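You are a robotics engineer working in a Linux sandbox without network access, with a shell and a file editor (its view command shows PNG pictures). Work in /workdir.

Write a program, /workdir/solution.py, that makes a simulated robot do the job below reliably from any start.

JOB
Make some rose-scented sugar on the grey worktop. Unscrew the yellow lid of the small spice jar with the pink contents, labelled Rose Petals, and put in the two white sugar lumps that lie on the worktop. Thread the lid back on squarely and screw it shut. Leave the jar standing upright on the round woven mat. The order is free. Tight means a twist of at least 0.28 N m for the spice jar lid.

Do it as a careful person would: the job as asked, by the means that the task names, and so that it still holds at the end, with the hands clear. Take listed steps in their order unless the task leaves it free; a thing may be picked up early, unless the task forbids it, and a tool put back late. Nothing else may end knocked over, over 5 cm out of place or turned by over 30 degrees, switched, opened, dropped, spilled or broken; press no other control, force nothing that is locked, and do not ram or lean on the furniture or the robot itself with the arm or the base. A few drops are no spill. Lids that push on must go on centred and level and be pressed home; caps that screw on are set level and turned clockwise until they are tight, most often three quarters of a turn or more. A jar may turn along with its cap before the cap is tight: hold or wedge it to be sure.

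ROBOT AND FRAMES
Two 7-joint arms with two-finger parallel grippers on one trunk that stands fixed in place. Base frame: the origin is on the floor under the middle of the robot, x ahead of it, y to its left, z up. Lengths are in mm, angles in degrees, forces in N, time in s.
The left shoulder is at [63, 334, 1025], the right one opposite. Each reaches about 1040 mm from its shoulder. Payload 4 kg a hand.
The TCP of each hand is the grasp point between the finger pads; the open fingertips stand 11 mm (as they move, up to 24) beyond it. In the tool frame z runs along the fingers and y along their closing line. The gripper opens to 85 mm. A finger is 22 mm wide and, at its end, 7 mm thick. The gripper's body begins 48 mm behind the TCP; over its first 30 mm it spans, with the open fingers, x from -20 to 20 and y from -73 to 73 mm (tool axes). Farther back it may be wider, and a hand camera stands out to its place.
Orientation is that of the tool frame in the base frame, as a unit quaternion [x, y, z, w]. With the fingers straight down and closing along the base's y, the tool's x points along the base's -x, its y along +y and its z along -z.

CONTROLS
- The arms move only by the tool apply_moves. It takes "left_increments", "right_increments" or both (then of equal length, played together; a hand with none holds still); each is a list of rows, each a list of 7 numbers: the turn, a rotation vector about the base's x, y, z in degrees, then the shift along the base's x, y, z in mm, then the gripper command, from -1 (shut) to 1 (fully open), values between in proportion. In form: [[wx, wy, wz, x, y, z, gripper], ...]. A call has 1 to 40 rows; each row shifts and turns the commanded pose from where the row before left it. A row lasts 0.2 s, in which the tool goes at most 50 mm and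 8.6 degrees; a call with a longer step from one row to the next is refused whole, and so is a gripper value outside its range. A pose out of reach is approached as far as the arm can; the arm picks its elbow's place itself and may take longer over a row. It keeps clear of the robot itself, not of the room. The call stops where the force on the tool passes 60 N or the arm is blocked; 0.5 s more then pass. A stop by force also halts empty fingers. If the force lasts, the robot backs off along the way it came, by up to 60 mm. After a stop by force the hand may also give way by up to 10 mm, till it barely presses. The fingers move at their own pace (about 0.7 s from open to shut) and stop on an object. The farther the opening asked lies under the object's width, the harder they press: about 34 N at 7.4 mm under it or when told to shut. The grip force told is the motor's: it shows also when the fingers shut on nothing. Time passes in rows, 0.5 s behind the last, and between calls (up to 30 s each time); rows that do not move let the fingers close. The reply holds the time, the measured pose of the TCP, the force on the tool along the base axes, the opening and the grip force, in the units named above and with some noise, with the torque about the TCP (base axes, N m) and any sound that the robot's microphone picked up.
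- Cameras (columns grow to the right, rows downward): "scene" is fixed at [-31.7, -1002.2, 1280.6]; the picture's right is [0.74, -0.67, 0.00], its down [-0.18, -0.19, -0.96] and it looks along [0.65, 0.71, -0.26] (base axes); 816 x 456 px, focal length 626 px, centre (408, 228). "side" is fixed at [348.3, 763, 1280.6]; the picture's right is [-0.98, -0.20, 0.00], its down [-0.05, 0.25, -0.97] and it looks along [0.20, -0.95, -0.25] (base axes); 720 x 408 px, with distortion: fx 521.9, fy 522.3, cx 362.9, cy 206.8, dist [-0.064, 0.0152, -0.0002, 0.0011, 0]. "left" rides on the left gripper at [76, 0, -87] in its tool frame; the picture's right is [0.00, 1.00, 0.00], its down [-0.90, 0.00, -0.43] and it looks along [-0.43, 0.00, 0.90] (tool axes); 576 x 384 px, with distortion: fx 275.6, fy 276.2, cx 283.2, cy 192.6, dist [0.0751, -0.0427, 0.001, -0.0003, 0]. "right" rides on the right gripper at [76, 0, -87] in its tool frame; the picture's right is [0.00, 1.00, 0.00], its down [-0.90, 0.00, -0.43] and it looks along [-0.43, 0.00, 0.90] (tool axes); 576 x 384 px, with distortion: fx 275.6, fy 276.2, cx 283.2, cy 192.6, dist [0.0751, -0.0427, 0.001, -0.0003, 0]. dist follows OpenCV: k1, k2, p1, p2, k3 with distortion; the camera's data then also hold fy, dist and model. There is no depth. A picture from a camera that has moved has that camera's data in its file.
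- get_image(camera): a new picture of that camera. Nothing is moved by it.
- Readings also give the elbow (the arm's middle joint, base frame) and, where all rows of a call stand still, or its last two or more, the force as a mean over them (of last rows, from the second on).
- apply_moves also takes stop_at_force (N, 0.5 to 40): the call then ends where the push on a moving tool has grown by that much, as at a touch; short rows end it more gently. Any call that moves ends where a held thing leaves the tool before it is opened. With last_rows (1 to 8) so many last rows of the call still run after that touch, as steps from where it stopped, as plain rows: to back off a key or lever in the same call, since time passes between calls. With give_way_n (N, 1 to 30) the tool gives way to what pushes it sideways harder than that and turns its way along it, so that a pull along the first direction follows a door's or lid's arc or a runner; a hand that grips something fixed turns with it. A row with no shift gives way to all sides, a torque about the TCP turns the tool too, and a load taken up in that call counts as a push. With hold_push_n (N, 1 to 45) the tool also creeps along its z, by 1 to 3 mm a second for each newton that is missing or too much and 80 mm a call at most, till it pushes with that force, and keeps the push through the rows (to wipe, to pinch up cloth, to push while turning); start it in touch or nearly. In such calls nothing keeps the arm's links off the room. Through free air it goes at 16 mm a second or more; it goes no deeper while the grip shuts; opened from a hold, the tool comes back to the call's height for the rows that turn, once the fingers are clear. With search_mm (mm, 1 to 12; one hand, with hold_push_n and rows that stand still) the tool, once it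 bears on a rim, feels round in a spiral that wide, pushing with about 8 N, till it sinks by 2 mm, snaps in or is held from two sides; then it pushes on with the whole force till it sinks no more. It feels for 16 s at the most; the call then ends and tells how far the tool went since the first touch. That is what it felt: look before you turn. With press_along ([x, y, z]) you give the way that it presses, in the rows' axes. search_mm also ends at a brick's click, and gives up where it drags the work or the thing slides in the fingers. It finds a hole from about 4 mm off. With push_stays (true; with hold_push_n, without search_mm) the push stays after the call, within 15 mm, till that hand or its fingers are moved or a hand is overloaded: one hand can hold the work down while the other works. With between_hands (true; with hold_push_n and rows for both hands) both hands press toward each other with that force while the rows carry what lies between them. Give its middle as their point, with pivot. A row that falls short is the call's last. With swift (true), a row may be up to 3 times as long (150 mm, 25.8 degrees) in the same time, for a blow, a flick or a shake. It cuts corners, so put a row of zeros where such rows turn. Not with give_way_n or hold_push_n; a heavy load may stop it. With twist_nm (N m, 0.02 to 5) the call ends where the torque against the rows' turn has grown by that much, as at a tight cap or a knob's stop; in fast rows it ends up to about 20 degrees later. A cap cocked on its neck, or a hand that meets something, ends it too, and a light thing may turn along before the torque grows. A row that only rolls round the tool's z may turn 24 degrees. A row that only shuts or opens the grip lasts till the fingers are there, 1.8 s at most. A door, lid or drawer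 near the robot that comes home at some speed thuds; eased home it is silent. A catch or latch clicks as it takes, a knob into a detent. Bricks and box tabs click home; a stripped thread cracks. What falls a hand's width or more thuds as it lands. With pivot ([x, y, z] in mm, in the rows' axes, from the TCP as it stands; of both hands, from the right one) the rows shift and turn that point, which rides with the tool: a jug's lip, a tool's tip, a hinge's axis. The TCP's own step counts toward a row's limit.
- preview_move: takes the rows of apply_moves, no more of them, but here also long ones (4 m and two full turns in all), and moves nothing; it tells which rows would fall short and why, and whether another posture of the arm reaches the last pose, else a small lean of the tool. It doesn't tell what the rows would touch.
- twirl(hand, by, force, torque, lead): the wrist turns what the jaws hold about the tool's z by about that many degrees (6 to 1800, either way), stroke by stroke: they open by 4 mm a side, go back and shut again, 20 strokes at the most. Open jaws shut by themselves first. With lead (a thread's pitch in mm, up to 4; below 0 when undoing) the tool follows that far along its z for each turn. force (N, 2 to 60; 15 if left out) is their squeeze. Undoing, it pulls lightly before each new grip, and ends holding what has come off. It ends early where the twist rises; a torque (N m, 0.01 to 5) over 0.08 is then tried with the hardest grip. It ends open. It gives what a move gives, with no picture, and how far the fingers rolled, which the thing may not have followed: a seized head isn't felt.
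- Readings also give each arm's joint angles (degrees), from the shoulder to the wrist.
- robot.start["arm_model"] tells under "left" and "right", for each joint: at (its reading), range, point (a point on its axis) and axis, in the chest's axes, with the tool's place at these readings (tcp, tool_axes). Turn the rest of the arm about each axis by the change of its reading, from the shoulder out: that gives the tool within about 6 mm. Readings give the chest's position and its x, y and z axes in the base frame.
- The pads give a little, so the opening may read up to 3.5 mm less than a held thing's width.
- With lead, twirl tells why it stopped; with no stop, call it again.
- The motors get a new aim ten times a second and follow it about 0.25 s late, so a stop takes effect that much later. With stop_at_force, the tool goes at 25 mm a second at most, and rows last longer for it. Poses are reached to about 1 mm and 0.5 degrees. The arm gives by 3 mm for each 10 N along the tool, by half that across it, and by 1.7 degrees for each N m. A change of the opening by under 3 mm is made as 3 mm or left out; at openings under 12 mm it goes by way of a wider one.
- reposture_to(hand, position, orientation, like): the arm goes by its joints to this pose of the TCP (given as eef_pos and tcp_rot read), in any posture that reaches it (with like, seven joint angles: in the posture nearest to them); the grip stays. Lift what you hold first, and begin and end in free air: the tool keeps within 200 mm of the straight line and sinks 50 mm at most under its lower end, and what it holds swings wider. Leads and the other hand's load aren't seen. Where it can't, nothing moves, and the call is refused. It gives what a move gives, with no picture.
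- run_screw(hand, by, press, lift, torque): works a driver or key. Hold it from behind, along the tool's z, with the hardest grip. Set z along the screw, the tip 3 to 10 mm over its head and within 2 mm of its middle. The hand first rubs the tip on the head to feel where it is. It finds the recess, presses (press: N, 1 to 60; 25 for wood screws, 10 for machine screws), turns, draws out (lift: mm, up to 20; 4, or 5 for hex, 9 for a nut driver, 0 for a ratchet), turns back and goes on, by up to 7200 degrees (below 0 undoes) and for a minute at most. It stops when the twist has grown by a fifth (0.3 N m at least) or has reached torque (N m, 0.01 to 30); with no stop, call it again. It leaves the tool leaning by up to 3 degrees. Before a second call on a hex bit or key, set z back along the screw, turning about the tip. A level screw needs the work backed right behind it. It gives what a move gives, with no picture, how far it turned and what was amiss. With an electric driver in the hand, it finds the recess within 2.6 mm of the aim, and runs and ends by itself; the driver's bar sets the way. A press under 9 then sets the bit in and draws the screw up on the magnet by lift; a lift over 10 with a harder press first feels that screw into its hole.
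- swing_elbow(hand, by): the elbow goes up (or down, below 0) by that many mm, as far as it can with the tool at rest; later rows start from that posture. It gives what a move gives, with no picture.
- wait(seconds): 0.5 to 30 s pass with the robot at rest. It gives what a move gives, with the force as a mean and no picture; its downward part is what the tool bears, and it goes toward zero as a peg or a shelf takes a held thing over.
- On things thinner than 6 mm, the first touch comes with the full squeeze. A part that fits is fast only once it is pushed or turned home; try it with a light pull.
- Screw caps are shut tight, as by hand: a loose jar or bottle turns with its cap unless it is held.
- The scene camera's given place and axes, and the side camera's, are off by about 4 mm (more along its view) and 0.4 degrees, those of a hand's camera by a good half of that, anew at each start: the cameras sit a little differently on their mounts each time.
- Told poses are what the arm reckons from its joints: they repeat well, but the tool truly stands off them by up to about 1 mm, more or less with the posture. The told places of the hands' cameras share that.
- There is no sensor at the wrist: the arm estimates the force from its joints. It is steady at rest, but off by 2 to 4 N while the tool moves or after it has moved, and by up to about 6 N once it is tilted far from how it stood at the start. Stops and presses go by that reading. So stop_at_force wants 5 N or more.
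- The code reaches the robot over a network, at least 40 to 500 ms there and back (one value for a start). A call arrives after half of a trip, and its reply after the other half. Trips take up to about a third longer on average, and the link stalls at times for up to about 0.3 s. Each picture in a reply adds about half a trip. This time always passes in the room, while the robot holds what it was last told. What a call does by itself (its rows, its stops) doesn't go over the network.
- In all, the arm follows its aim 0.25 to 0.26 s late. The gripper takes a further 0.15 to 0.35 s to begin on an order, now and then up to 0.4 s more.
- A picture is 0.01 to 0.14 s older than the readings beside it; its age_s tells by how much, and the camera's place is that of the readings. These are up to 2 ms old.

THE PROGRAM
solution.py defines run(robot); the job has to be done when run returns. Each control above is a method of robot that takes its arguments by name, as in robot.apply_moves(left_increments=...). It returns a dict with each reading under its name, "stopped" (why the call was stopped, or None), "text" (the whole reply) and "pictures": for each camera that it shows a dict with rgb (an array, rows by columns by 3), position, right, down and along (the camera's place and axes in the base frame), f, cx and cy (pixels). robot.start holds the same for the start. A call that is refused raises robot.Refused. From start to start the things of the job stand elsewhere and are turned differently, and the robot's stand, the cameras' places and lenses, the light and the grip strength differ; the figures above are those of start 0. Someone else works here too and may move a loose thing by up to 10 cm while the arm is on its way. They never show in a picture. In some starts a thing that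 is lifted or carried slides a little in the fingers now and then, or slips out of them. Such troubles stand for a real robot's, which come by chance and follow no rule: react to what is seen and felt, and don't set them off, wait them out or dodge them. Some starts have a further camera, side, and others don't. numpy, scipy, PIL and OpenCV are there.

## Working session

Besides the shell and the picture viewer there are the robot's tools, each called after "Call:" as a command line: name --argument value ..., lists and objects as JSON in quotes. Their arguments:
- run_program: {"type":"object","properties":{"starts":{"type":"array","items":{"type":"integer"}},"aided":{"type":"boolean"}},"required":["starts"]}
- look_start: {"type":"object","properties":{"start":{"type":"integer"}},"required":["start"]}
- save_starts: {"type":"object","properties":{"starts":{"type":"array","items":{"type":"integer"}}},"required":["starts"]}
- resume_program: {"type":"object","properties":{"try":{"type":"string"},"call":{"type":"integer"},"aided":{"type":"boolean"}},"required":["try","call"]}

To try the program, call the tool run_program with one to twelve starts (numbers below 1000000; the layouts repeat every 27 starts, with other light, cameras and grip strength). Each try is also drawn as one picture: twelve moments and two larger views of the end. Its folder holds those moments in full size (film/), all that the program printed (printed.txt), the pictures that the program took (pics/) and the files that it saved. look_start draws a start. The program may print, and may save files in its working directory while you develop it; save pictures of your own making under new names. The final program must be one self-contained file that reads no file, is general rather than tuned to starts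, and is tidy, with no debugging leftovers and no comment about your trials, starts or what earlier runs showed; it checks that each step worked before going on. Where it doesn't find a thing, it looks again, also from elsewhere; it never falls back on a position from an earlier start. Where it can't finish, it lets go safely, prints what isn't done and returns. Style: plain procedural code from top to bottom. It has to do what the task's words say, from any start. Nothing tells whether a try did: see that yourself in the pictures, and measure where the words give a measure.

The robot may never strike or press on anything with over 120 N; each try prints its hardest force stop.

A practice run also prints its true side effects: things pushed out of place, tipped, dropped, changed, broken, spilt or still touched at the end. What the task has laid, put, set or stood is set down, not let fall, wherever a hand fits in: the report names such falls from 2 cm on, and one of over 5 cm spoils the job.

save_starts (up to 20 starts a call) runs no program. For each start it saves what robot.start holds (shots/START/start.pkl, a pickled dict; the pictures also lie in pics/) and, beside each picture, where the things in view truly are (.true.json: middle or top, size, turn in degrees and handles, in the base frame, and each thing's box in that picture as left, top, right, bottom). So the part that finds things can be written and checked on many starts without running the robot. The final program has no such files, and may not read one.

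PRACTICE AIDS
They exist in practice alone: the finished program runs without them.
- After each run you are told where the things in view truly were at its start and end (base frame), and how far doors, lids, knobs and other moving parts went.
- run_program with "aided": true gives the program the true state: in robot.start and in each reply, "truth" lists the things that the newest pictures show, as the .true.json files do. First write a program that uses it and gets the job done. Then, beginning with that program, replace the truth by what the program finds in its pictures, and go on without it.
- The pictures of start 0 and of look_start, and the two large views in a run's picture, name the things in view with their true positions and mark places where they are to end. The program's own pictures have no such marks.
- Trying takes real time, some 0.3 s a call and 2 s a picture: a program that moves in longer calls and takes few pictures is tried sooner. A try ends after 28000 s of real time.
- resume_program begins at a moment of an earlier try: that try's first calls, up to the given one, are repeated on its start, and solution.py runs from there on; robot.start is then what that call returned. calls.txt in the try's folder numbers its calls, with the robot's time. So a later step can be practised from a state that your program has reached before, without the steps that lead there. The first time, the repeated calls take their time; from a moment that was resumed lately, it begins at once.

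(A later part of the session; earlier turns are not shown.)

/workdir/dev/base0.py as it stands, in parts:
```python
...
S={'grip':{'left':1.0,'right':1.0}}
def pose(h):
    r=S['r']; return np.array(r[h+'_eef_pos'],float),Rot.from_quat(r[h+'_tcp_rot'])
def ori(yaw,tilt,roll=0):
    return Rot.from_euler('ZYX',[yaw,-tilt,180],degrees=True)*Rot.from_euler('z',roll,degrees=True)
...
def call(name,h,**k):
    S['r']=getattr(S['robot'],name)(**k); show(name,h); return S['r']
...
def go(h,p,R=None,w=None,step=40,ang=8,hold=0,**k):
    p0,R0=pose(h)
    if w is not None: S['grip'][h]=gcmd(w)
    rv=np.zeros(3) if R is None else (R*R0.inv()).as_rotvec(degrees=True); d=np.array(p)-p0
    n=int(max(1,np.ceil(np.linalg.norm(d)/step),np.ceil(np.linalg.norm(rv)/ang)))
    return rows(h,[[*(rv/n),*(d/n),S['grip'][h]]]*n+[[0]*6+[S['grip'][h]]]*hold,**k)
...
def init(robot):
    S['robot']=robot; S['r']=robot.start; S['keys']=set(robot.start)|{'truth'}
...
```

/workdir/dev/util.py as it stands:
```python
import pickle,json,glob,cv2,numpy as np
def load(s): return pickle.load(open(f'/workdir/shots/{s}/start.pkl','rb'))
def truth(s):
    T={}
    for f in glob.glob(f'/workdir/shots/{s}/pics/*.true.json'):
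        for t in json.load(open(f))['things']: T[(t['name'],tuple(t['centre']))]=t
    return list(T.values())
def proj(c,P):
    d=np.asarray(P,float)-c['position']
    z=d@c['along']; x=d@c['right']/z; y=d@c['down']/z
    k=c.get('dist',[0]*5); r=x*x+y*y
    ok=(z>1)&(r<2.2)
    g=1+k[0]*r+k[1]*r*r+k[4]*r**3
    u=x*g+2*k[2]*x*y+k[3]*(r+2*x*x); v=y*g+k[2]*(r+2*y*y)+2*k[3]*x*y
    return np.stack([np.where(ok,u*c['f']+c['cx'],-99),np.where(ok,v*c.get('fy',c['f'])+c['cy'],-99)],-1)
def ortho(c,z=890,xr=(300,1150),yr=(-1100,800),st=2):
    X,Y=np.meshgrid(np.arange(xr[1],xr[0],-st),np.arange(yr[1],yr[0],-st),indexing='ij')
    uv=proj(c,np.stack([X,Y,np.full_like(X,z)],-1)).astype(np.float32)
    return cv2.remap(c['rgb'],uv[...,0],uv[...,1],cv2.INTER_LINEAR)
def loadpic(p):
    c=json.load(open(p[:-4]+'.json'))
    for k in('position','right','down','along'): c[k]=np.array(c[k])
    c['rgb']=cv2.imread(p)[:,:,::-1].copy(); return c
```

Call:
resume_program --try "006_start24" --call 74 --aided true

```text
start 24: the program ran to its end; ended at 169 s after 70 calls; force stops 0; side effects: spice is still touched; spice/cap is still touched; picture: runs/008_start24/film.png
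truly, at the start (base frame, mm): spice jar middle [608.0, -345.0, 935.0], turned 83.0 degrees; woven table mat middle [584.0, -180.0, 894.0], turned 6.0 degrees; sugar lump middle [689.0, -409.0, 897.0], turned 116.0 degrees; sugar lump middle [577.0, 143.0, 897.0], turned -112.0 degrees; spice jar lid middle [608.0, -345.0, 976.0], turned 83.0 degrees; dishwasher program dial middle [408.0, 90.0, 772.0], turned to 0.0 degrees (shut 0.0, open 240.0); dishwasher power button middle [417.0, 150.0, 766.0], slid to -0.0 (shut 0.0, open 2.0); dishwasher start button middle [417.0, -190.0, 766.0], slid to -0.0 (shut 0.0, open 2.0)
truly, at the end (base frame, mm): spice jar middle [608.0, -345.0, 935.0], turned -124.0 degrees; woven table mat middle [584.0, -180.0, 894.0], turned 6.0 degrees; sugar lump middle [577.0, 143.0, 897.0], turned -112.0 degrees; spice jar lid middle [608.0, -345.0, 976.0], turned 145.0 degrees; spice jar lid middle [808.0, -430.0, 976.0], turned -69.0 degrees; spice jar middle [808.0, -430.0, 935.0], turned -69.0 degrees; tissue box middle [828.0, -200.0, 926.0], turned -85.0 degrees; spice jar lid middle [818.0, -580.0, 976.0], turned -81.0 degrees; spice jar middle [818.0, -580.0, 935.0], turned -81.0 degrees
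truly, parts that move: dishwasher program dial turns from 0 (shut) to 240 (open) degrees: 0 at the start, 0 to 0 on the way, 0 at the end; dishwasher power button slides from 0 (shut) to 2 (open) mm: -0 at the start, -0 to -0 on the way, -0 at the end; dishwasher start button slides from 0 (shut) to 2 (open) mm: -0 at the start, -0 to -0 on the way, -0 at the end; coffee grinder speed dial turns from 0 (shut) to 120 (open) degrees: 0 at the start, 0 to 0 on the way, 0 at the end
], -126.0, 0), ('spice jar lid', [609.0, -345.0, 976.0], 152.0, 0)]
149.5 [ 607.6 -344.6  992.6] -161.2 F [-4.0, 1.1, 21.3] Tz 0.4 -0.6 None []
150.6 [ 607.5 -344.5  992.6] -164.8 F [-4.6, 2.5, 24.7] Tz 0.61 -0.55 None []
   TRUTH [('spice jar', [609.0, -345.0, 935.0], -128.0, 0), ('spice jar lid', [609.0, -345.0, 976.0], 146.0, 0)]
151.8 [ 607.5 -344.4  992.5] -168.9 F [-4.2, 2.4, 24.3] Tz 0.57 -0.63 None []
153.1 [ 607.6 -344.5  992.5] -171.9 F [-4.3, 2.7, 24.1] Tz 1.07 -1.0 None []
   TRUTH [('spice jar', [610.0, -345.0, 935.0], -129.0, 0), ('spice jar lid', [610.0, -345.0, 976.0], 139.0, 0)]
154.4 [ 607.7 -344.3  992.1] -175.1 F [-3.1, 1.4, 23.2] Tz 1.41 -1.28 None []
155.4 [ 608.3 -344.1  991.8] -179.5 F [-2.3, 2.1, 24.8] Tz 1.19 -1.31 None []
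   TRUTH [('spice jar', [610.0, -345.0, 935.0], -129.0, 0), ('spice jar lid', [610.0, -345.0, 976.0], 138.0, 0)]
156.7 [ 608.6 -344.1  991.2] 176.6 F [-1.8, 1.8, 23.9] Tz 1.18 -1.21 None []
157.8 [ 608.7 -344.4  990.5] 172.4 F [-1.2, 2.8, 24.4] Tz 1.24 -1.19 None []
   TRUTH [('spice jar', [610.0, -345.0, 935.0], -129.0, 0), ('spice jar lid', [610.0, -345.0, 976.0], 138.0, 0)]
159.1 [ 608.6 -344.3  990.2] 168.1 F [-1.4, 2.6, 23.0] Tz 1.01 -1.05 None []
160.3 [ 608.9 -344.4  989.8] 164.2 F [-2.2, 2.5, 24.2] Tz 1.17 -1.08 None []
   TRUTH [('spice jar', [609.0, -345.0, 935.0], -130.0, 0), ('spice jar lid', [609.0, -345.0, 976.0], 138.0, 0)]
162.2 [ 607.6 -345.4  975.4] 162.1 F [-1.0, -1.0, 1.5] Tz 0.13 0.01 None []
163.8 [ 607.3 -344.7  979.8] 162.1 F [-4.8, -0.2, 9.9] Tz 0.07 -0.1 None []
164.7 [ 607.6 -344.8  979.8] 163.0 F [-3.9, 0.8, 9.9] Tz -0.39 0.37 None []
   TRUTH [('spice jar', [609.0, -345.0, 935.0], -127.0, 0), ('spice jar lid', [609.0, -345.0, 976.0], 141.0, 0)]
165.9 [ 607.8 -344.7  979.8] 164.4 F [0.0, 1.0, 9.4] Tz -0.71 0.51 None []
   TRUTH [('spice jar', [609.0, -345.0, 935.0], -126.0, 0), ('spice jar lid', [609.0, -345.0, 976.0], 143.0, 0)]
167.0 [ 607.7 -344.6  979.8] 166.0 F [0.5, 1.9, 9.3] Tz -1.02 0.79 None []
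   TRUTH [('spice jar', [609.0, -345.0, 935.0], -125.0, 0), ('spice jar lid', [609.0, -345.0, 976.0], 144.0, 0)]
168.1 [ 608.  -345.1  980.2] 168.1 F [0.3, 1.5, 9.4] Tz -1.07 1.14 None []
   TRUTH [('spice jar', [609.0, -345.0, 935.0], -124.0, 0), ('spice jar lid', [609.0, -345.0, 976.0], 144.0, 0)]
169.1 [ 608.4 -345.2  980.2] 169.8 F [-0.9, 2.0, 8.7] Tz -1.14 1.08 None []
   TRUTH [('spice jar', [608.0, -345.0, 935.0], -124.0, 0), ('spice jar lid', [608.0, -345.0, 976.0], 145.0, 0)]
```

```bash
cd /workdir; sed -E 's/spice jar/J/g; s/\.0([],])/\1/g; s/None \[\]//' runs/008_start24/printed.txt | cut -c1-200 | head -46
```

```text
120.2 [ 606.6 -346.1  993.2] -136.0 F [-4.6, -0.5, 5.1] Tz 0.07 -0.11 
   TRUTH [('J', [609, -345, 935], -128, 0), ('J lid', [609, -345, 976], 170, 0)]
121.3 [ 606.6 -346.   993.2] -138.8 F [-4.2, 0.2, 4.7] Tz 0.14 -0.16 
122.1 [ 606.6 -345.9  993.2] -141.6 F [-4.8, 0.1, 4.3] Tz 0.13 -0.22 
   TRUTH [('J', [609, -344, 935], -128, 0), ('J lid', [609, -345, 976], 165, 0)]
123.2 [ 606.6 -345.7  993.1] -144.6 F [-4.7, 0.2, 4.7] Tz 0.2 -0.27 
124.1 [ 606.3 -345.6  993.2] -147.8 F [-4.5, -0.1, 3.9] Tz 0.36 -0.32 
   TRUTH [('J', [609, -344, 935], -128, 0), ('J lid', [609, -344, 976], 158, 0)]
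125.2 [ 606.3 -345.5  993.2] -150.2 F [-4.3, 0.1, 4.3] Tz 0.28 -0.35 
126.0 [ 606.3 -345.3  993.2] -153.1 F [-4.7, -0.3, 4.4] Tz 0.35 -0.44 
   TRUTH [('J', [609, -344, 935], -128, 0), ('J lid', [609, -344, 976], 153, 0)]
127.1 [ 606.3 -345.1  993.1] -156.3 F [-5.2, -0.7, 5] Tz 0.52 -0.49 
128.0 [ 606.4 -344.8  992.7] -159.0 F [-6, -0.7, 4.5] Tz 0.51 -0.51 
   TRUTH [('J', [609, -344, 935], -128, 0), ('J lid', [609, -344, 976], 147, 0)]
129.0 [ 606.4 -344.8  992.7] -161.9 F [-6.4, 0.9, 5] Tz 0.53 -0.62 
129.9 [ 606.1 -344.5  992.6] -164.8 F [-4.1, 0.9, 5.4] Tz 0.6 -0.68 
   TRUTH [('J', [609, -344, 935], -128, 0), ('J lid', [609, -344, 976], 141, 0)]
130.9 [ 606.5 -344.5  992.6] -167.5 F [-5.2, 0.2, 5.4] Tz 0.8 -1.03 
131.8 [ 606.8 -344.3  992.6] -169.6 F [-4.6, -1.1, 5.9] Tz 1.23 -1.45 
   TRUTH [('J', [610, -344, 935], -130, 0), ('J lid', [610, -344, 976], 138, 0)]
132.9 [ 607.5 -344.1  992.9] -172.4 F [-3, -0.7, 5.8] Tz 1.44 -1.6 
133.7 [ 607.8 -344.5  992.9] -175.3 F [-2.3, -0.8, 5.5] Tz 1.44 -1.67 
   TRUTH [('J', [610, -345, 935], -132, 0), ('J lid', [610, -345, 976], 135, 0)]
135.1 [ 607.8 -344.5  992.9] -175.3 F [-2.5, -0.7, 5.5] Tz 1.42 -1.65 
136.4 [ 607.8 -344.5  992.9] -175.4 F [-2.4, -0.6, 5.5] Tz 1.41 -1.62 
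137.6 [ 607.8 -344.5  992.9] -175.4 F [-2.3, -0.7, 5.6] Tz 1.4 -1.63 
138.8 [ 607.8 -344.5  992.9] -175.4 F [-2.3, -0.8, 5.4] Tz 1.4 -1.62 
139.6 [ 607.6 -344.6  992.9] -174.4 F [-3, 0, 5.4] Tz 0.84 -1.06 
140.5 [ 607.6 -344.6  992.6] -173.2 F [-3.1, 0.6, 5.4] Tz 0.38 -0.59 
   TRUTH [('J', [609, -345, 935], -130, 0), ('J lid', [609, -345, 976], 138, 0)]
141.5 [ 607.6 -344.6  992.6] -172.3 F [-3.5, 1.2, 5] Tz -0.08 -0.19 
142.4 [ 607.4 -344.5  992.6] -171.2 F [-1.4, 1.5, 4.7] Tz -0.43 0.27 
   TRUTH [('J', [609, -345, 935], -129, 0), ('J lid', [609, -345, 976], 140, 0)]
143.5 [ 607.5 -344.6  992.6] -169.2 F [-2.9, 1.3, 5.2] Tz -0.55 0.24 
144.3 [ 607.2 -344.5  992.6] -167.3 F [-2.8, 2, 4.7] Tz -0.49 0.28 
   TRUTH [('J', [609, -345, 935], -126, 0), ('J lid', [609, -345, 976], 144, 0)]
145.4 [ 607.2 -344.6  992.6] -165.1 F [-2.6, 1.8, 4.5] Tz -0.49 0.31 
146.3 [ 607.2 -344.6  992.6] -163.1 F [-1.9, 1.6, 4.4] Tz -0.47 0.32 
   TRUTH [('J', [609, -345, 935], -126, 0), ('J lid', [609, -345, 976], 148, 0)]
147.4 [ 607.3 -344.7  992.7] -160.9 F [-2.1, 1.5, 4.6] Tz -0.42 0.3 
148.2 [ 607.3 -344.7  992.7] -159.2 F [-2.6, 0.9, 4.8] Tz -0.33 0.26 
   TRUTH [('J', [609, -345, 935], -126, 0), ('J lid', [609, -345, 976], 152, 0)]
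149.5 [ 607.6 -344.6  992.6] -161.2 F [-4, 1.1, 21.3] Tz 0.4 -0.6 
150.6 [ 607.5 -344.5  992.6] -164.8 F [-4.6, 2.5, 24.7] Tz 0.61 -0.55 
   TRUTH [('J', [609, -345, 935], -128, 0), ('J lid', [609, -345, 976], 146, 0)]
151.8 [ 607.5 -344.4  992.5] -168.9 F [-4.2, 2.4, 24.3] Tz 0.57 -0.63 
```

```bash
cd /workdir
cd dev; python3 -c "
from util import *
from scipy.spatial.transform import Rotation as Rot
o=[]
for s in range(12):
  d=load(s)
  for h in('left','right'):
    c=d['pictures'][h]; R=Rot.from_quat(d[h+'_tcp_rot']); p=np.array(d[h+'_eef_pos'])
    if s<5: print(s,h,R.inv().apply(c['position']-p).round(1),R.inv().apply(c['along']).round(4),R.inv().apply(c['right']).round(4),d[h+'_width'])
    im=(255*(c['rgb'][:,:,::-1]/255.)**.7).astype(np.uint8)
    t=[]
    for x0,sg in((140,-1),(360,1)):
      k=cv2.resize(im[220:290,x0:x0+70],None,fx=3,fy=3,interpolation=cv2.INTER_CUBIC)
      for q in([11,42.6,11],[-11,42.6,11],[11,49.6,11]):
        u,v=proj(c,p+R.apply(np.array(q)*[1,sg,1])); cv2.circle(k,(int((u+.5-x0)*3),int((v+.5-220)*3)),2,(0,0,255),-1)
      t.append(k)
    o.append(np.hstack(t))
cv2.imwrite('t.png',np.vstack([np.hstack(o[i:i+4]) for i in range(0,24,4)]))
"
```

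```text
0 left [ 74.7  -0.9 -87.5] [-0.4309  0.0015  0.9024] [ 2.1e-03  1.0e+00 -6.0e-04] 85.2
0 right [ 74.9   0.1 -86.4] [-4.313e-01  2.000e-04  9.022e-01] [2.4e-03 1.0e+00 9.0e-04] 85.2
1 left [ 76.7  -0.5 -87.3] [-4.308e-01  3.000e-04  9.025e-01] [ 2.e-04  1.e+00 -3.e-04] 85.1
1 right [ 76.2  -0.7 -86.5] [-4.306e-01  6.000e-04  9.026e-01] [ 6.e-04  1.e+00 -5.e-04] 85.1
2 left [ 76.    1.6 -87.4] [-4.299e-01  2.000e-04  9.028e-01] [ 3.e-04  1.e+00 -2.e-04] 85.3
2 right [ 76.    0.8 -86.6] [-4.296e-01  6.000e-04  9.031e-01] [ 4.e-04  1.e+00 -6.e-04] 85.3
3 left [ 74.7  -1.  -87.2] [-0.4309  0.      0.9025] [2.e-04 1.e+00 1.e-04] 85.1
3 right [ 74.9  -0.2 -86.7] [-4.296e-01  4.000e-04  9.031e-01] [-0.e+00  1.e+00 -4.e-04] 85.1
4 left [ 74.3   0.4 -87.2] [-0.4289 -0.0017  0.9034] [-8.0e-04  1.0e+00  1.5e-03] 85.3
4 right [ 75.1   0.4 -86.6] [-0.4297  0.      0.903 ] [ 1.e-04  1.e+00 -0.e+00] 85.3
```

View /workdir/dev/t.png

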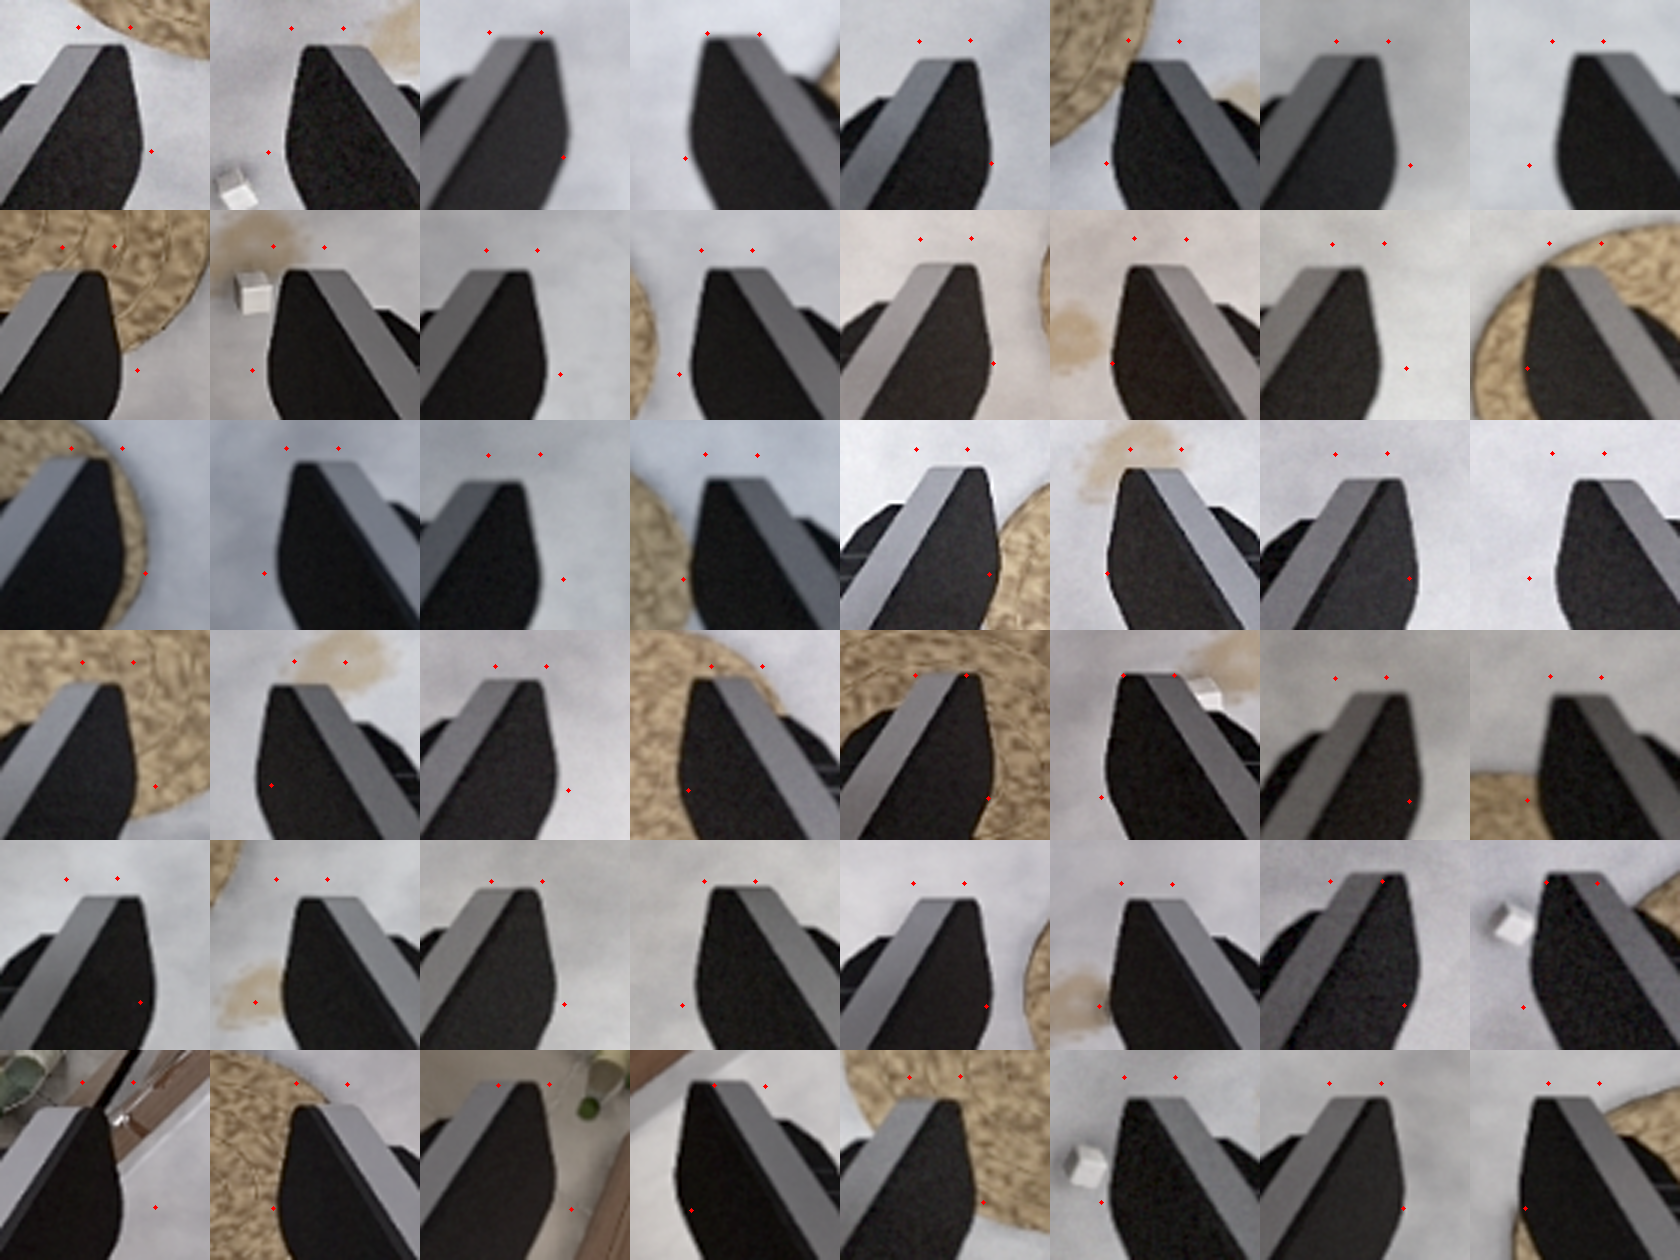

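```bash
cd /workdir; cat dev/base0.py > solution.py; cat >> solution.py <<'E'
import pickle
LOG=[]
SH={'left':np.array([60,330,1025.]),'right':np.array([60,-330,1025.])}
def pic(h,tag):
    r=S['robot'].get_image(camera=h); c=dict(r['pictures'][h]); p,R=pose(h)
    c.update(tag=tag,hand=h,tcp=p,R=R.as_matrix(),width=S['r'][h+'_width'],truth=r['truth']); LOG.append(c)
def az(h,p): d=np.array(p[:2])-SH[h][:2]; return np.degrees(np.arctan2(d[1],d[0])),np.hypot(*d)
def need(h,p,yaw,back):
    for t in range(0,70,2):
        if np.linalg.norm(p-back*ori(yaw,t).as_matrix()[:,2]-SH[h])<715: return t
    return 70
def run(robot):
    init(robot); T=robot.start['truth']
    home={'left':([470,290,1180],ori(-5,48)),'right':([470,-330,1180],ori(0,48))}
    for h in (('right','left') if S['r']['right_eef_pos'][1]<-100 else ('left','right')):
        try: call('reposture_to',h,hand=h,position=home[h][0],orientation=list(home[h][1].as_quat()),like=[0,0,0,100,0,40,0])
        except robot.Refused as e: print('REFUSED',e); return
    for h in home: pic(h,'survey')
    J=np.array([t for t in T if t['name']=='spice jar'][0]['centre']); J[2]=977
    h=min(SH,key=lambda h:az(h,J)[1]); yaw,d=az(h,J)
    t=max(need(h,J,yaw,322),np.interp(d,[600,740],[0,40])); R=ori(yaw,t); z=R.as_matrix()[:,2]
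    go(h,J-150*z+[0,0,20],R); pic(h,'jar_far')
    go(h,J-55*z,R,w=64); pic(h,'jar_near')
    go(h,J-150*z+[0,0,20],R,w=85)
    for L in sorted([np.array(t['centre']) for t in T if t['name']=='sugar lump'],key=lambda L:az(h,L)[1]):
        g=min(SH,key=lambda h:az(h,L)[1])
        if g!=h: go(h,*home[h],w=85,step=48)
        h=g; yaw,d=az(h,L); t=need(h,L+[0,0,10],yaw,440); R=ori(yaw,t); z=R.as_matrix()[:,2]
        go(h,L-150*z/abs(z[2]),R,w=85,step=48); pic(h,'lump_far')
        go(h,L-60*z,R,w=45); pic(h,'lump_near')
        go(h,L-150*z/abs(z[2]),R)
    pickle.dump(LOG,open('log.pkl','wb'))
E
cp solution.py dev/collect.py
```

```text
(no output)
```

Call:
run_program --starts '[0,2,4,10,13,17,21,22,23,9,12,5]' --aided true

```text
start 0: the program ran to its end; ended at 39 s after 20 calls; force stops 0; side effects: none; picture: runs/009_start0/film.png
truly, at the start (base frame, mm): spice jar middle [810.0, -601.0, 935.0], turned -163.0 degrees; woven table mat middle [530.0, -119.0, 894.0], turned 103.0 degrees; sugar lump middle [428.0, -522.0, 897.0], turned -101.0 degrees; sugar lump middle [725.0, 120.0, 897.0], turned 35.0 degrees; dishwasher program dial middle [408.0, 90.0, 772.0], turned to 0.0 degrees (shut 0.0, open 240.0); dishwasher start button middle [417.0, -190.0, 766.0], slid to -0.0 (shut 0.0, open 2.0); dishwasher power button middle [417.0, 150.0, 766.0], slid to -0.0 (shut 0.0, open 2.0)
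truly, at the end (base frame, mm): spice jar middle [810.0, -601.0, 935.0], turned -163.0 degrees; woven table mat middle [530.0, -119.0, 894.0], turned 103.0 degrees; sugar lump middle [428.0, -522.0, 897.0], turned -101.0 degrees; sugar lump middle [725.0, 120.0, 897.0], turned 35.0 degrees; tissue box middle [900.0, -146.0, 926.0], turned -85.0 degrees; dishwasher program dial middle [408.0, 90.0, 772.0], turned to 0.0 degrees (shut 0.0, open 240.0); dishwasher start button middle [417.0, -190.0, 766.0], slid to -0.0 (shut 0.0, open 2.0)
truly, parts that move: dishwasher program dial turns from 0 (shut) to 240 (open) degrees: 0 at the start, 0 to 0 on the way, 0 at the end; dishwasher start button slides from 0 (shut) to 2 (open) mm: -0 at the start, -0 to -0 on the way, -0 at the end; dishwasher power button slides from 0 (shut) to 2 (open) mm: -0 at the start, -0 to -0 on the way, -0 at the end; coffee grinder speed dial turns from 0 (shut) to 120 (open) degrees: 0 at the start, 0 to 0 on the way, 0 at the end; extractor switch turns from -8 (shut) to 8 (open) degrees: -8 at the start, -8 to -8 on the way, -8 at the end; air fryer temperature dial turns from 0 (shut) to 270 (open) degrees: 0 at the start, 0 to 0 on the way, 0 at the end; cutlery drawer slides from 0 (shut) to 368 (open) mm: 0 at the start, 0 to 0 on the way, 0 at the end; air fryer basket slides from 0 (shut) to 195 (open) mm: 0 at the start, 0 to 0 on the way, 0 at the end
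allow a turn about the tool's z of": [210.0, -210.0]}
apply_moves right t 21.8 [ 777.  -588.1 1019.2] [-19.8 -39.8 179.8] F [-1.1, -2.9, -0.6] T [0.35, -0.33, 0.41] w 64.5 0.0 q [-15.2, 38.8, 8.9, 69.1, -10.4, 32.8, 7.0] el [313.7, -405.1, 1351.9] STOP: None {"right joints allow a turn about the tool's z of": [210.0, -210.0]}
apply_moves right t 24.1 [ 720.4 -569.2 1111.1] [-19.7 -40.4 179.7] F [-0.7, -2.0, 0.0] T [0.15, -0.4, 0.46] w 85.2 0.2 q [-13.9, 27.1, 10.2, 72.8, -8.4, 40.3, 5.9] el [245.0, -382.0, 1398.9] STOP: None {"right joints allow a turn about the tool's z of": [210.0, -210.0]}
apply_moves right t 26.1 [ 427.1 -522.1 1047. ] [ -27.8   -0.4 -179.9] F [0.7, -0.2, 1.1] T [0.0, 0.05, 0.14] w 85.2 0.1 q [-17.2, 14.7, 14.0, 89.5, -3.7, 75.9, 3.8] el [161.0, -367.1, 1430.8] STOP: None {"right joints allow a turn about the tool's z of": [190.0, -180.0]}
apply_moves right t 28.4 [ 427.8 -523.   957.3] [ -27.7    0.4 -179.9] F [1.2, 0.1, 0.7] T [0.08, 0.11, -0.02] w 45.3 0.0 q [-18.0, 19.9, 13.4, 99.7, -5.2, 61.3, 5.4] el [196.1, -380.0, 1419.9] STOP: None {"right joints allow a turn about the tool's z of": [240.0, -240.0]}
apply_moves right t 30.7 [ 428.  -521.5 1046.4] [-27.2   0.2 179.5] F [0.8, -0.5, 1.4] T [0.04, 0.13, -0.22] w 45.3 0.1 q [-17.0, 15.2, 13.7, 88.9, -3.2, 76.5, 3.7] el [165.0, -368.0, 1429.9] STOP: None {"right joints allow a turn about the tool's z of": [190.0, -180.0]}
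apply_moves right t 32.8 [ 470.1 -328.6 1180. ] [  -0.3  -48.2 -179.6] F [-1.4, -4.3, 0.3] T [0.41, -0.28, 0.66] w 85.2 0.0 q [-4.1, -18.4, -2.4, 115.2, -3.5, 35.0, 3.3] el [-72.7, -325.8, 1423.8] STOP: None {"right joints allow a turn about the tool's z of": [240.0, -240.0]}
apply_moves left t 35.4 [ 705.   125.4 1046.3] [ -17.5   -7.9 -179.9] F [-1.0, 0.6, 0.1] T [-0.14, 0.03, 0.1] w 85.2 0.1 q [14.9, 51.3, -11.3, 27.6, 9.4, 93.6, -2.7] el [378.2, 250.9, 1289.1] STOP: None {"left joints allow a turn about the tool's z of": [180.0, -180.0]}
apply_moves left t 36.9 [717.7 123.2 958.3] [-17.4  -8.1 179.9] F [0.3, -1.8, 0.6] T [0.11, 0.23, 0.05] w 45.3 0.0 q [13.7, 52.7, -11.2, 41.0, 9.3, 78.8, -3.7] el [386.0, 255.9, 1280.9] STOP: None {"left joints allow a turn about the tool's z of": [190.0, -190.0]}
apply_moves left t 38.5 [ 704.2  126.4 1045.8] [-17.4  -8.1 179.9] F [1.1, -1.1, 0.2] T [0.05, 0.25, 0.07] w 45.3 0.1 q [14.8, 50.7, -10.9, 28.9, 8.7, 92.8, -2.6] el [375.0, 252.9, 1292.1] STOP: None {"left joints allow a turn about the tool's z of": [180.0, -180.0]}

start 2: the program ran to its end; ended at 37 s after 20 calls; force stops 0; side effects: none; picture: runs/009_start2/film.png
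truly, at the start (base frame, mm): spice jar middle [829.0, -362.0, 935.0], turned -161.0 degrees; woven table mat middle [592.0, -160.0, 894.0], turned -111.0 degrees; sugar lump middle [826.0, -261.0, 897.0], turned 174.0 degrees; sugar lump middle [648.0, 202.0, 897.0], turned 8.0 degrees; dishwasher program dial middle [408.0, 90.0, 772.0], turned to 0.0 degrees (shut 0.0, open 240.0); dishwasher power button middle [417.0, 150.0, 766.0], slid to -0.0 (shut 0.0, open 2.0)
truly, at the end (base frame, mm): spice jar middle [829.0, -362.0, 935.0], turned -161.0 degrees; woven table mat middle [592.0, -160.0, 894.0], turned -111.0 degrees; sugar lump middle [826.0, -261.0, 897.0], turned 174.0 degrees; sugar lump middle [648.0, 202.0, 897.0], turned 8.0 degrees; spice jar lid middle [829.0, -362.0, 976.0], turned -161.0 degrees; copper beaker middle [940.0, 505.0, 935.0], turned -78.0 degrees
truly, parts that move: dishwasher program dial turns from 0 (shut) to 240 (open) degrees: 0 at the start, 0 to 0 on the way, 0 at the end; dishwasher power button slides from 0 (shut) to 2 (open) mm: -0 at the start, -0 to -0 on the way, -0 at the end; dishwasher start button slides from 0 (shut) to 2 (open) mm: -0 at the start, -0 to -0 on the way, -0 at the end; extractor switch turns from -8 (shut) to 8 (open) degrees: -8 at the start, -8 to -8 on the way, -8 at the end; coffee grinder speed dial turns from 0 (shut) to 120 (open) degrees: 0 at the start, 0 to 0 on the way, 0 at the end
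ints allow a turn about the tool's z of": [210.0, -210.0]}
apply_moves right t 20.1 [ 793.1 -360.6 1019. ] [  -2.5  -40.  -180. ] F [0.8, -1.7, -0.5] T [0.33, 0.01, 0.27] w 64.5 0.1 q [-4.0, 35.1, -2.5, 76.0, 2.9, 28.9, -2.0] el [301.0, -352.0, 1369.0] STOP: None {"right joints allow a turn about the tool's z of": [220.0, -220.0]}
apply_moves right t 22.4 [ 733.2 -358.1 1111.5] [  -2.5  -40.  -180. ] F [1.2, -0.1, -0.6] T [0.06, 0.04, 0.08] w 85.3 0.0 q [-4.7, 23.5, -3.3, 78.0, 2.3, 38.6, -1.5] el [226.0, -348.9, 1410.9] STOP: None {"right joints allow a turn about the tool's z of": [210.0, -210.0]}
apply_moves right t 24.7 [ 776.9 -265.2 1048.7] [   5.1  -18.2 -179.9] F [0.3, -0.9, -0.4] T [0.14, -0.08, 0.07] w 85.3 0.0 q [3.9, 47.8, -3.9, 36.0, 3.1, 78.2, -1.0] el [371.0, -314.0, 1307.9] STOP: None {"right joints allow a turn about the tool's z of": [180.0, -180.0]}
apply_moves right t 26.4 [ 808.1 -263.   953.7] [   5.1  -17.7 -179.9] F [1.0, -0.9, -0.3] T [0.18, 0.07, 0.05] w 45.1 0.1 q [3.8, 54.7, -3.6, 39.1, 3.1, 68.5, -1.0] el [403.0, -311.9, 1268.0] STOP: None {"right joints allow a turn about the tool's z of": [190.0, -190.0]}
apply_moves right t 28.8 [ 777.1 -265.4 1046.6] [   5.1  -17.7 -179.9] F [1.2, 0.0, 0.3] T [-0.07, 0.31, 0.1] w 45.1 0.0 q [3.9, 48.1, -3.6, 35.5, 2.8, 78.5, -0.9] el [373.1, -313.8, 1306.1] STOP: None {"right joints allow a turn about the tool's z of": [180.0, -190.0]}
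apply_moves right t 31.4 [ 470.  -330.3 1180.1] [  0.3 -48.3 179.9] F [0.8, -2.1, -0.3] T [0.21, -0.02, 0.12] w 85.3 0.1 q [-2.2, -18.4, -1.0, 115.3, -2.0, 34.8, 2.5] el [-73.1, -330.1, 1424.0] STOP: None {"right joints allow a turn about the tool's z of": [240.0, -240.0]}
apply_moves left t 33.6 [ 647.6  201.3 1047.5] [-12.1  -0.  179.7] F [0.6, 0.1, 0.8] T [-0.17, 0.3, 0.2] w 85.3 0.1 q [9.1, 43.6, -8.6, 42.0, 5.6, 94.7, -2.8] el [346.9, 290.3, 1330.2] STOP: None {"left joints allow a turn about the tool's z of": [190.0, -190.0]}
apply_moves left t 35.4 [647.8 202.3 956.8] [ -12.5   -0.1 -179.8] F [0.7, 0.4, 1.4] T [-0.17, 0.09, 0.05] w 45.1 0.0 q [8.6, 44.5, -8.4, 56.8, 6.2, 78.9, -3.2] el [351.9, 292.2, 1326.2] STOP: None {"left joints allow a turn about the tool's z of": [200.0, -190.0]}
apply_moves left t 37.0 [ 647.5  201.6 1047.1] [ -12.2   -0.1 -179.9] F [-1.0, 0.1, 0.2] T [-0.12, -0.07, 0.06] w 45.1 0.0 q [9.4, 43.5, -8.0, 42.2, 5.6, 94.5, -2.6] el [346.1, 287.9, 1331.1] STOP: None {"left joints allow a turn about the tool's z of": [190.0, -190.0]}

start 4: the program ran to its end; ended at 38 s after 20 calls; force stops 0; side effects: none; picture: runs/009_start4/film.png
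truly, at the start (base frame, mm): spice jar middle [973.0, -412.0, 935.0], turned 178.0 degrees; woven table mat middle [625.0, -230.0, 894.0], turned -90.0 degrees; sugar lump middle [431.0, -220.0, 897.0], turned 164.0 degrees; sugar lump middle [615.0, 106.0, 897.0], turned 175.0 degrees; dishwasher start button middle [417.0, -240.0, 766.0], slid to -0.0 (shut 0.0, open 2.0); dishwasher program dial middle [408.0, 40.0, 772.0], turned to 0.0 degrees (shut 0.0, open 240.0)
truly, at the end (base frame, mm): spice jar middle [973.0, -412.0, 935.0], turned 178.0 degrees; woven table mat middle [625.0, -230.0, 894.0], turned -90.0 degrees; sugar lump middle [431.0, -220.0, 897.0], turned 164.0 degrees; sugar lump middle [615.0, 106.0, 897.0], turned 175.0 degrees; dishwasher power button middle [417.0, 100.0, 766.0], slid to -0.0 (shut 0.0, open 2.0); dishwasher program dial middle [408.0, 40.0, 772.0], turned to 0.0 degrees (shut 0.0, open 240.0); spice jar lid middle [815.0, -480.0, 976.0], turned -69.0 degrees; dishwasher start button middle [417.0, -240.0, 766.0], slid to -0.0 (shut 0.0, open 2.0); tissue box middle [835.0, -250.0, 926.0], turned -85.0 degrees
truly, parts that move: dishwasher start button slides from 0 (shut) to 2 (open) mm: -0 at the start, -0 to -0 on the way, -0 at the end; dishwasher program dial turns from 0 (shut) to 240 (open) degrees: 0 at the start, 0 to 0 on the way, 0 at the end; extractor switch turns from -8 (shut) to 8 (open) degrees: -8 at the start, -8 to -8 on the way, -8 at the end; coffee grinder speed dial turns from 0 (shut) to 120 (open) degrees: 0 at the start, 0 to 0 on the way, 0 at the end; cutlery drawer slides from 0 (shut) to 368 (open) mm: 0 at the start, 0 to 0 on the way, 0 at the end; dishwasher power button slides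 from 0 (shut) to 2 (open) mm: -0 at the start, -0 to -0 on the way, -0 at the end
turn about the tool's z of": [200.0, -200.0]}
apply_moves right t 21.4 [ 933.6 -407.2 1017.5] [ -4.9 -46.2 179.6] F [-2.3, -3.2, -1.1] T [0.17, -0.62, 0.52] w 64.3 0.8 q [-4.9, 54.3, 0.2, 42.7, 0.4, 36.7, -0.4] el [400.2, -364.9, 1269.9] STOP: None {"right joints allow a turn about the tool's z of": [200.0, -200.0]}
apply_moves right t 23.1 [ 865.3 -403.7 1096.1] [  -5.4  -45.7 -180. ] F [-2.0, -1.5, 0.0] T [0.08, -0.45, 0.34] w 85.3 0.1 q [-5.5, 40.7, -0.3, 55.0, 0.4, 38.6, -0.2] el [332.9, -360.8, 1344.1] STOP: None {"right joints allow a turn about the tool's z of": [200.0, -200.0]}
apply_moves right t 25.9 [ 431.  -219.  1049.8] [  16.7   -0.2 -179.9] F [-0.1, -2.3, 1.1] T [0.31, -0.15, 0.04] w 85.3 0.0 q [8.5, 11.5, -9.7, 93.1, 1.9, 75.2, -1.8] el [143.2, -322.9, 1436.9] STOP: None {"right joints allow a turn about the tool's z of": [180.0, -240.0]}
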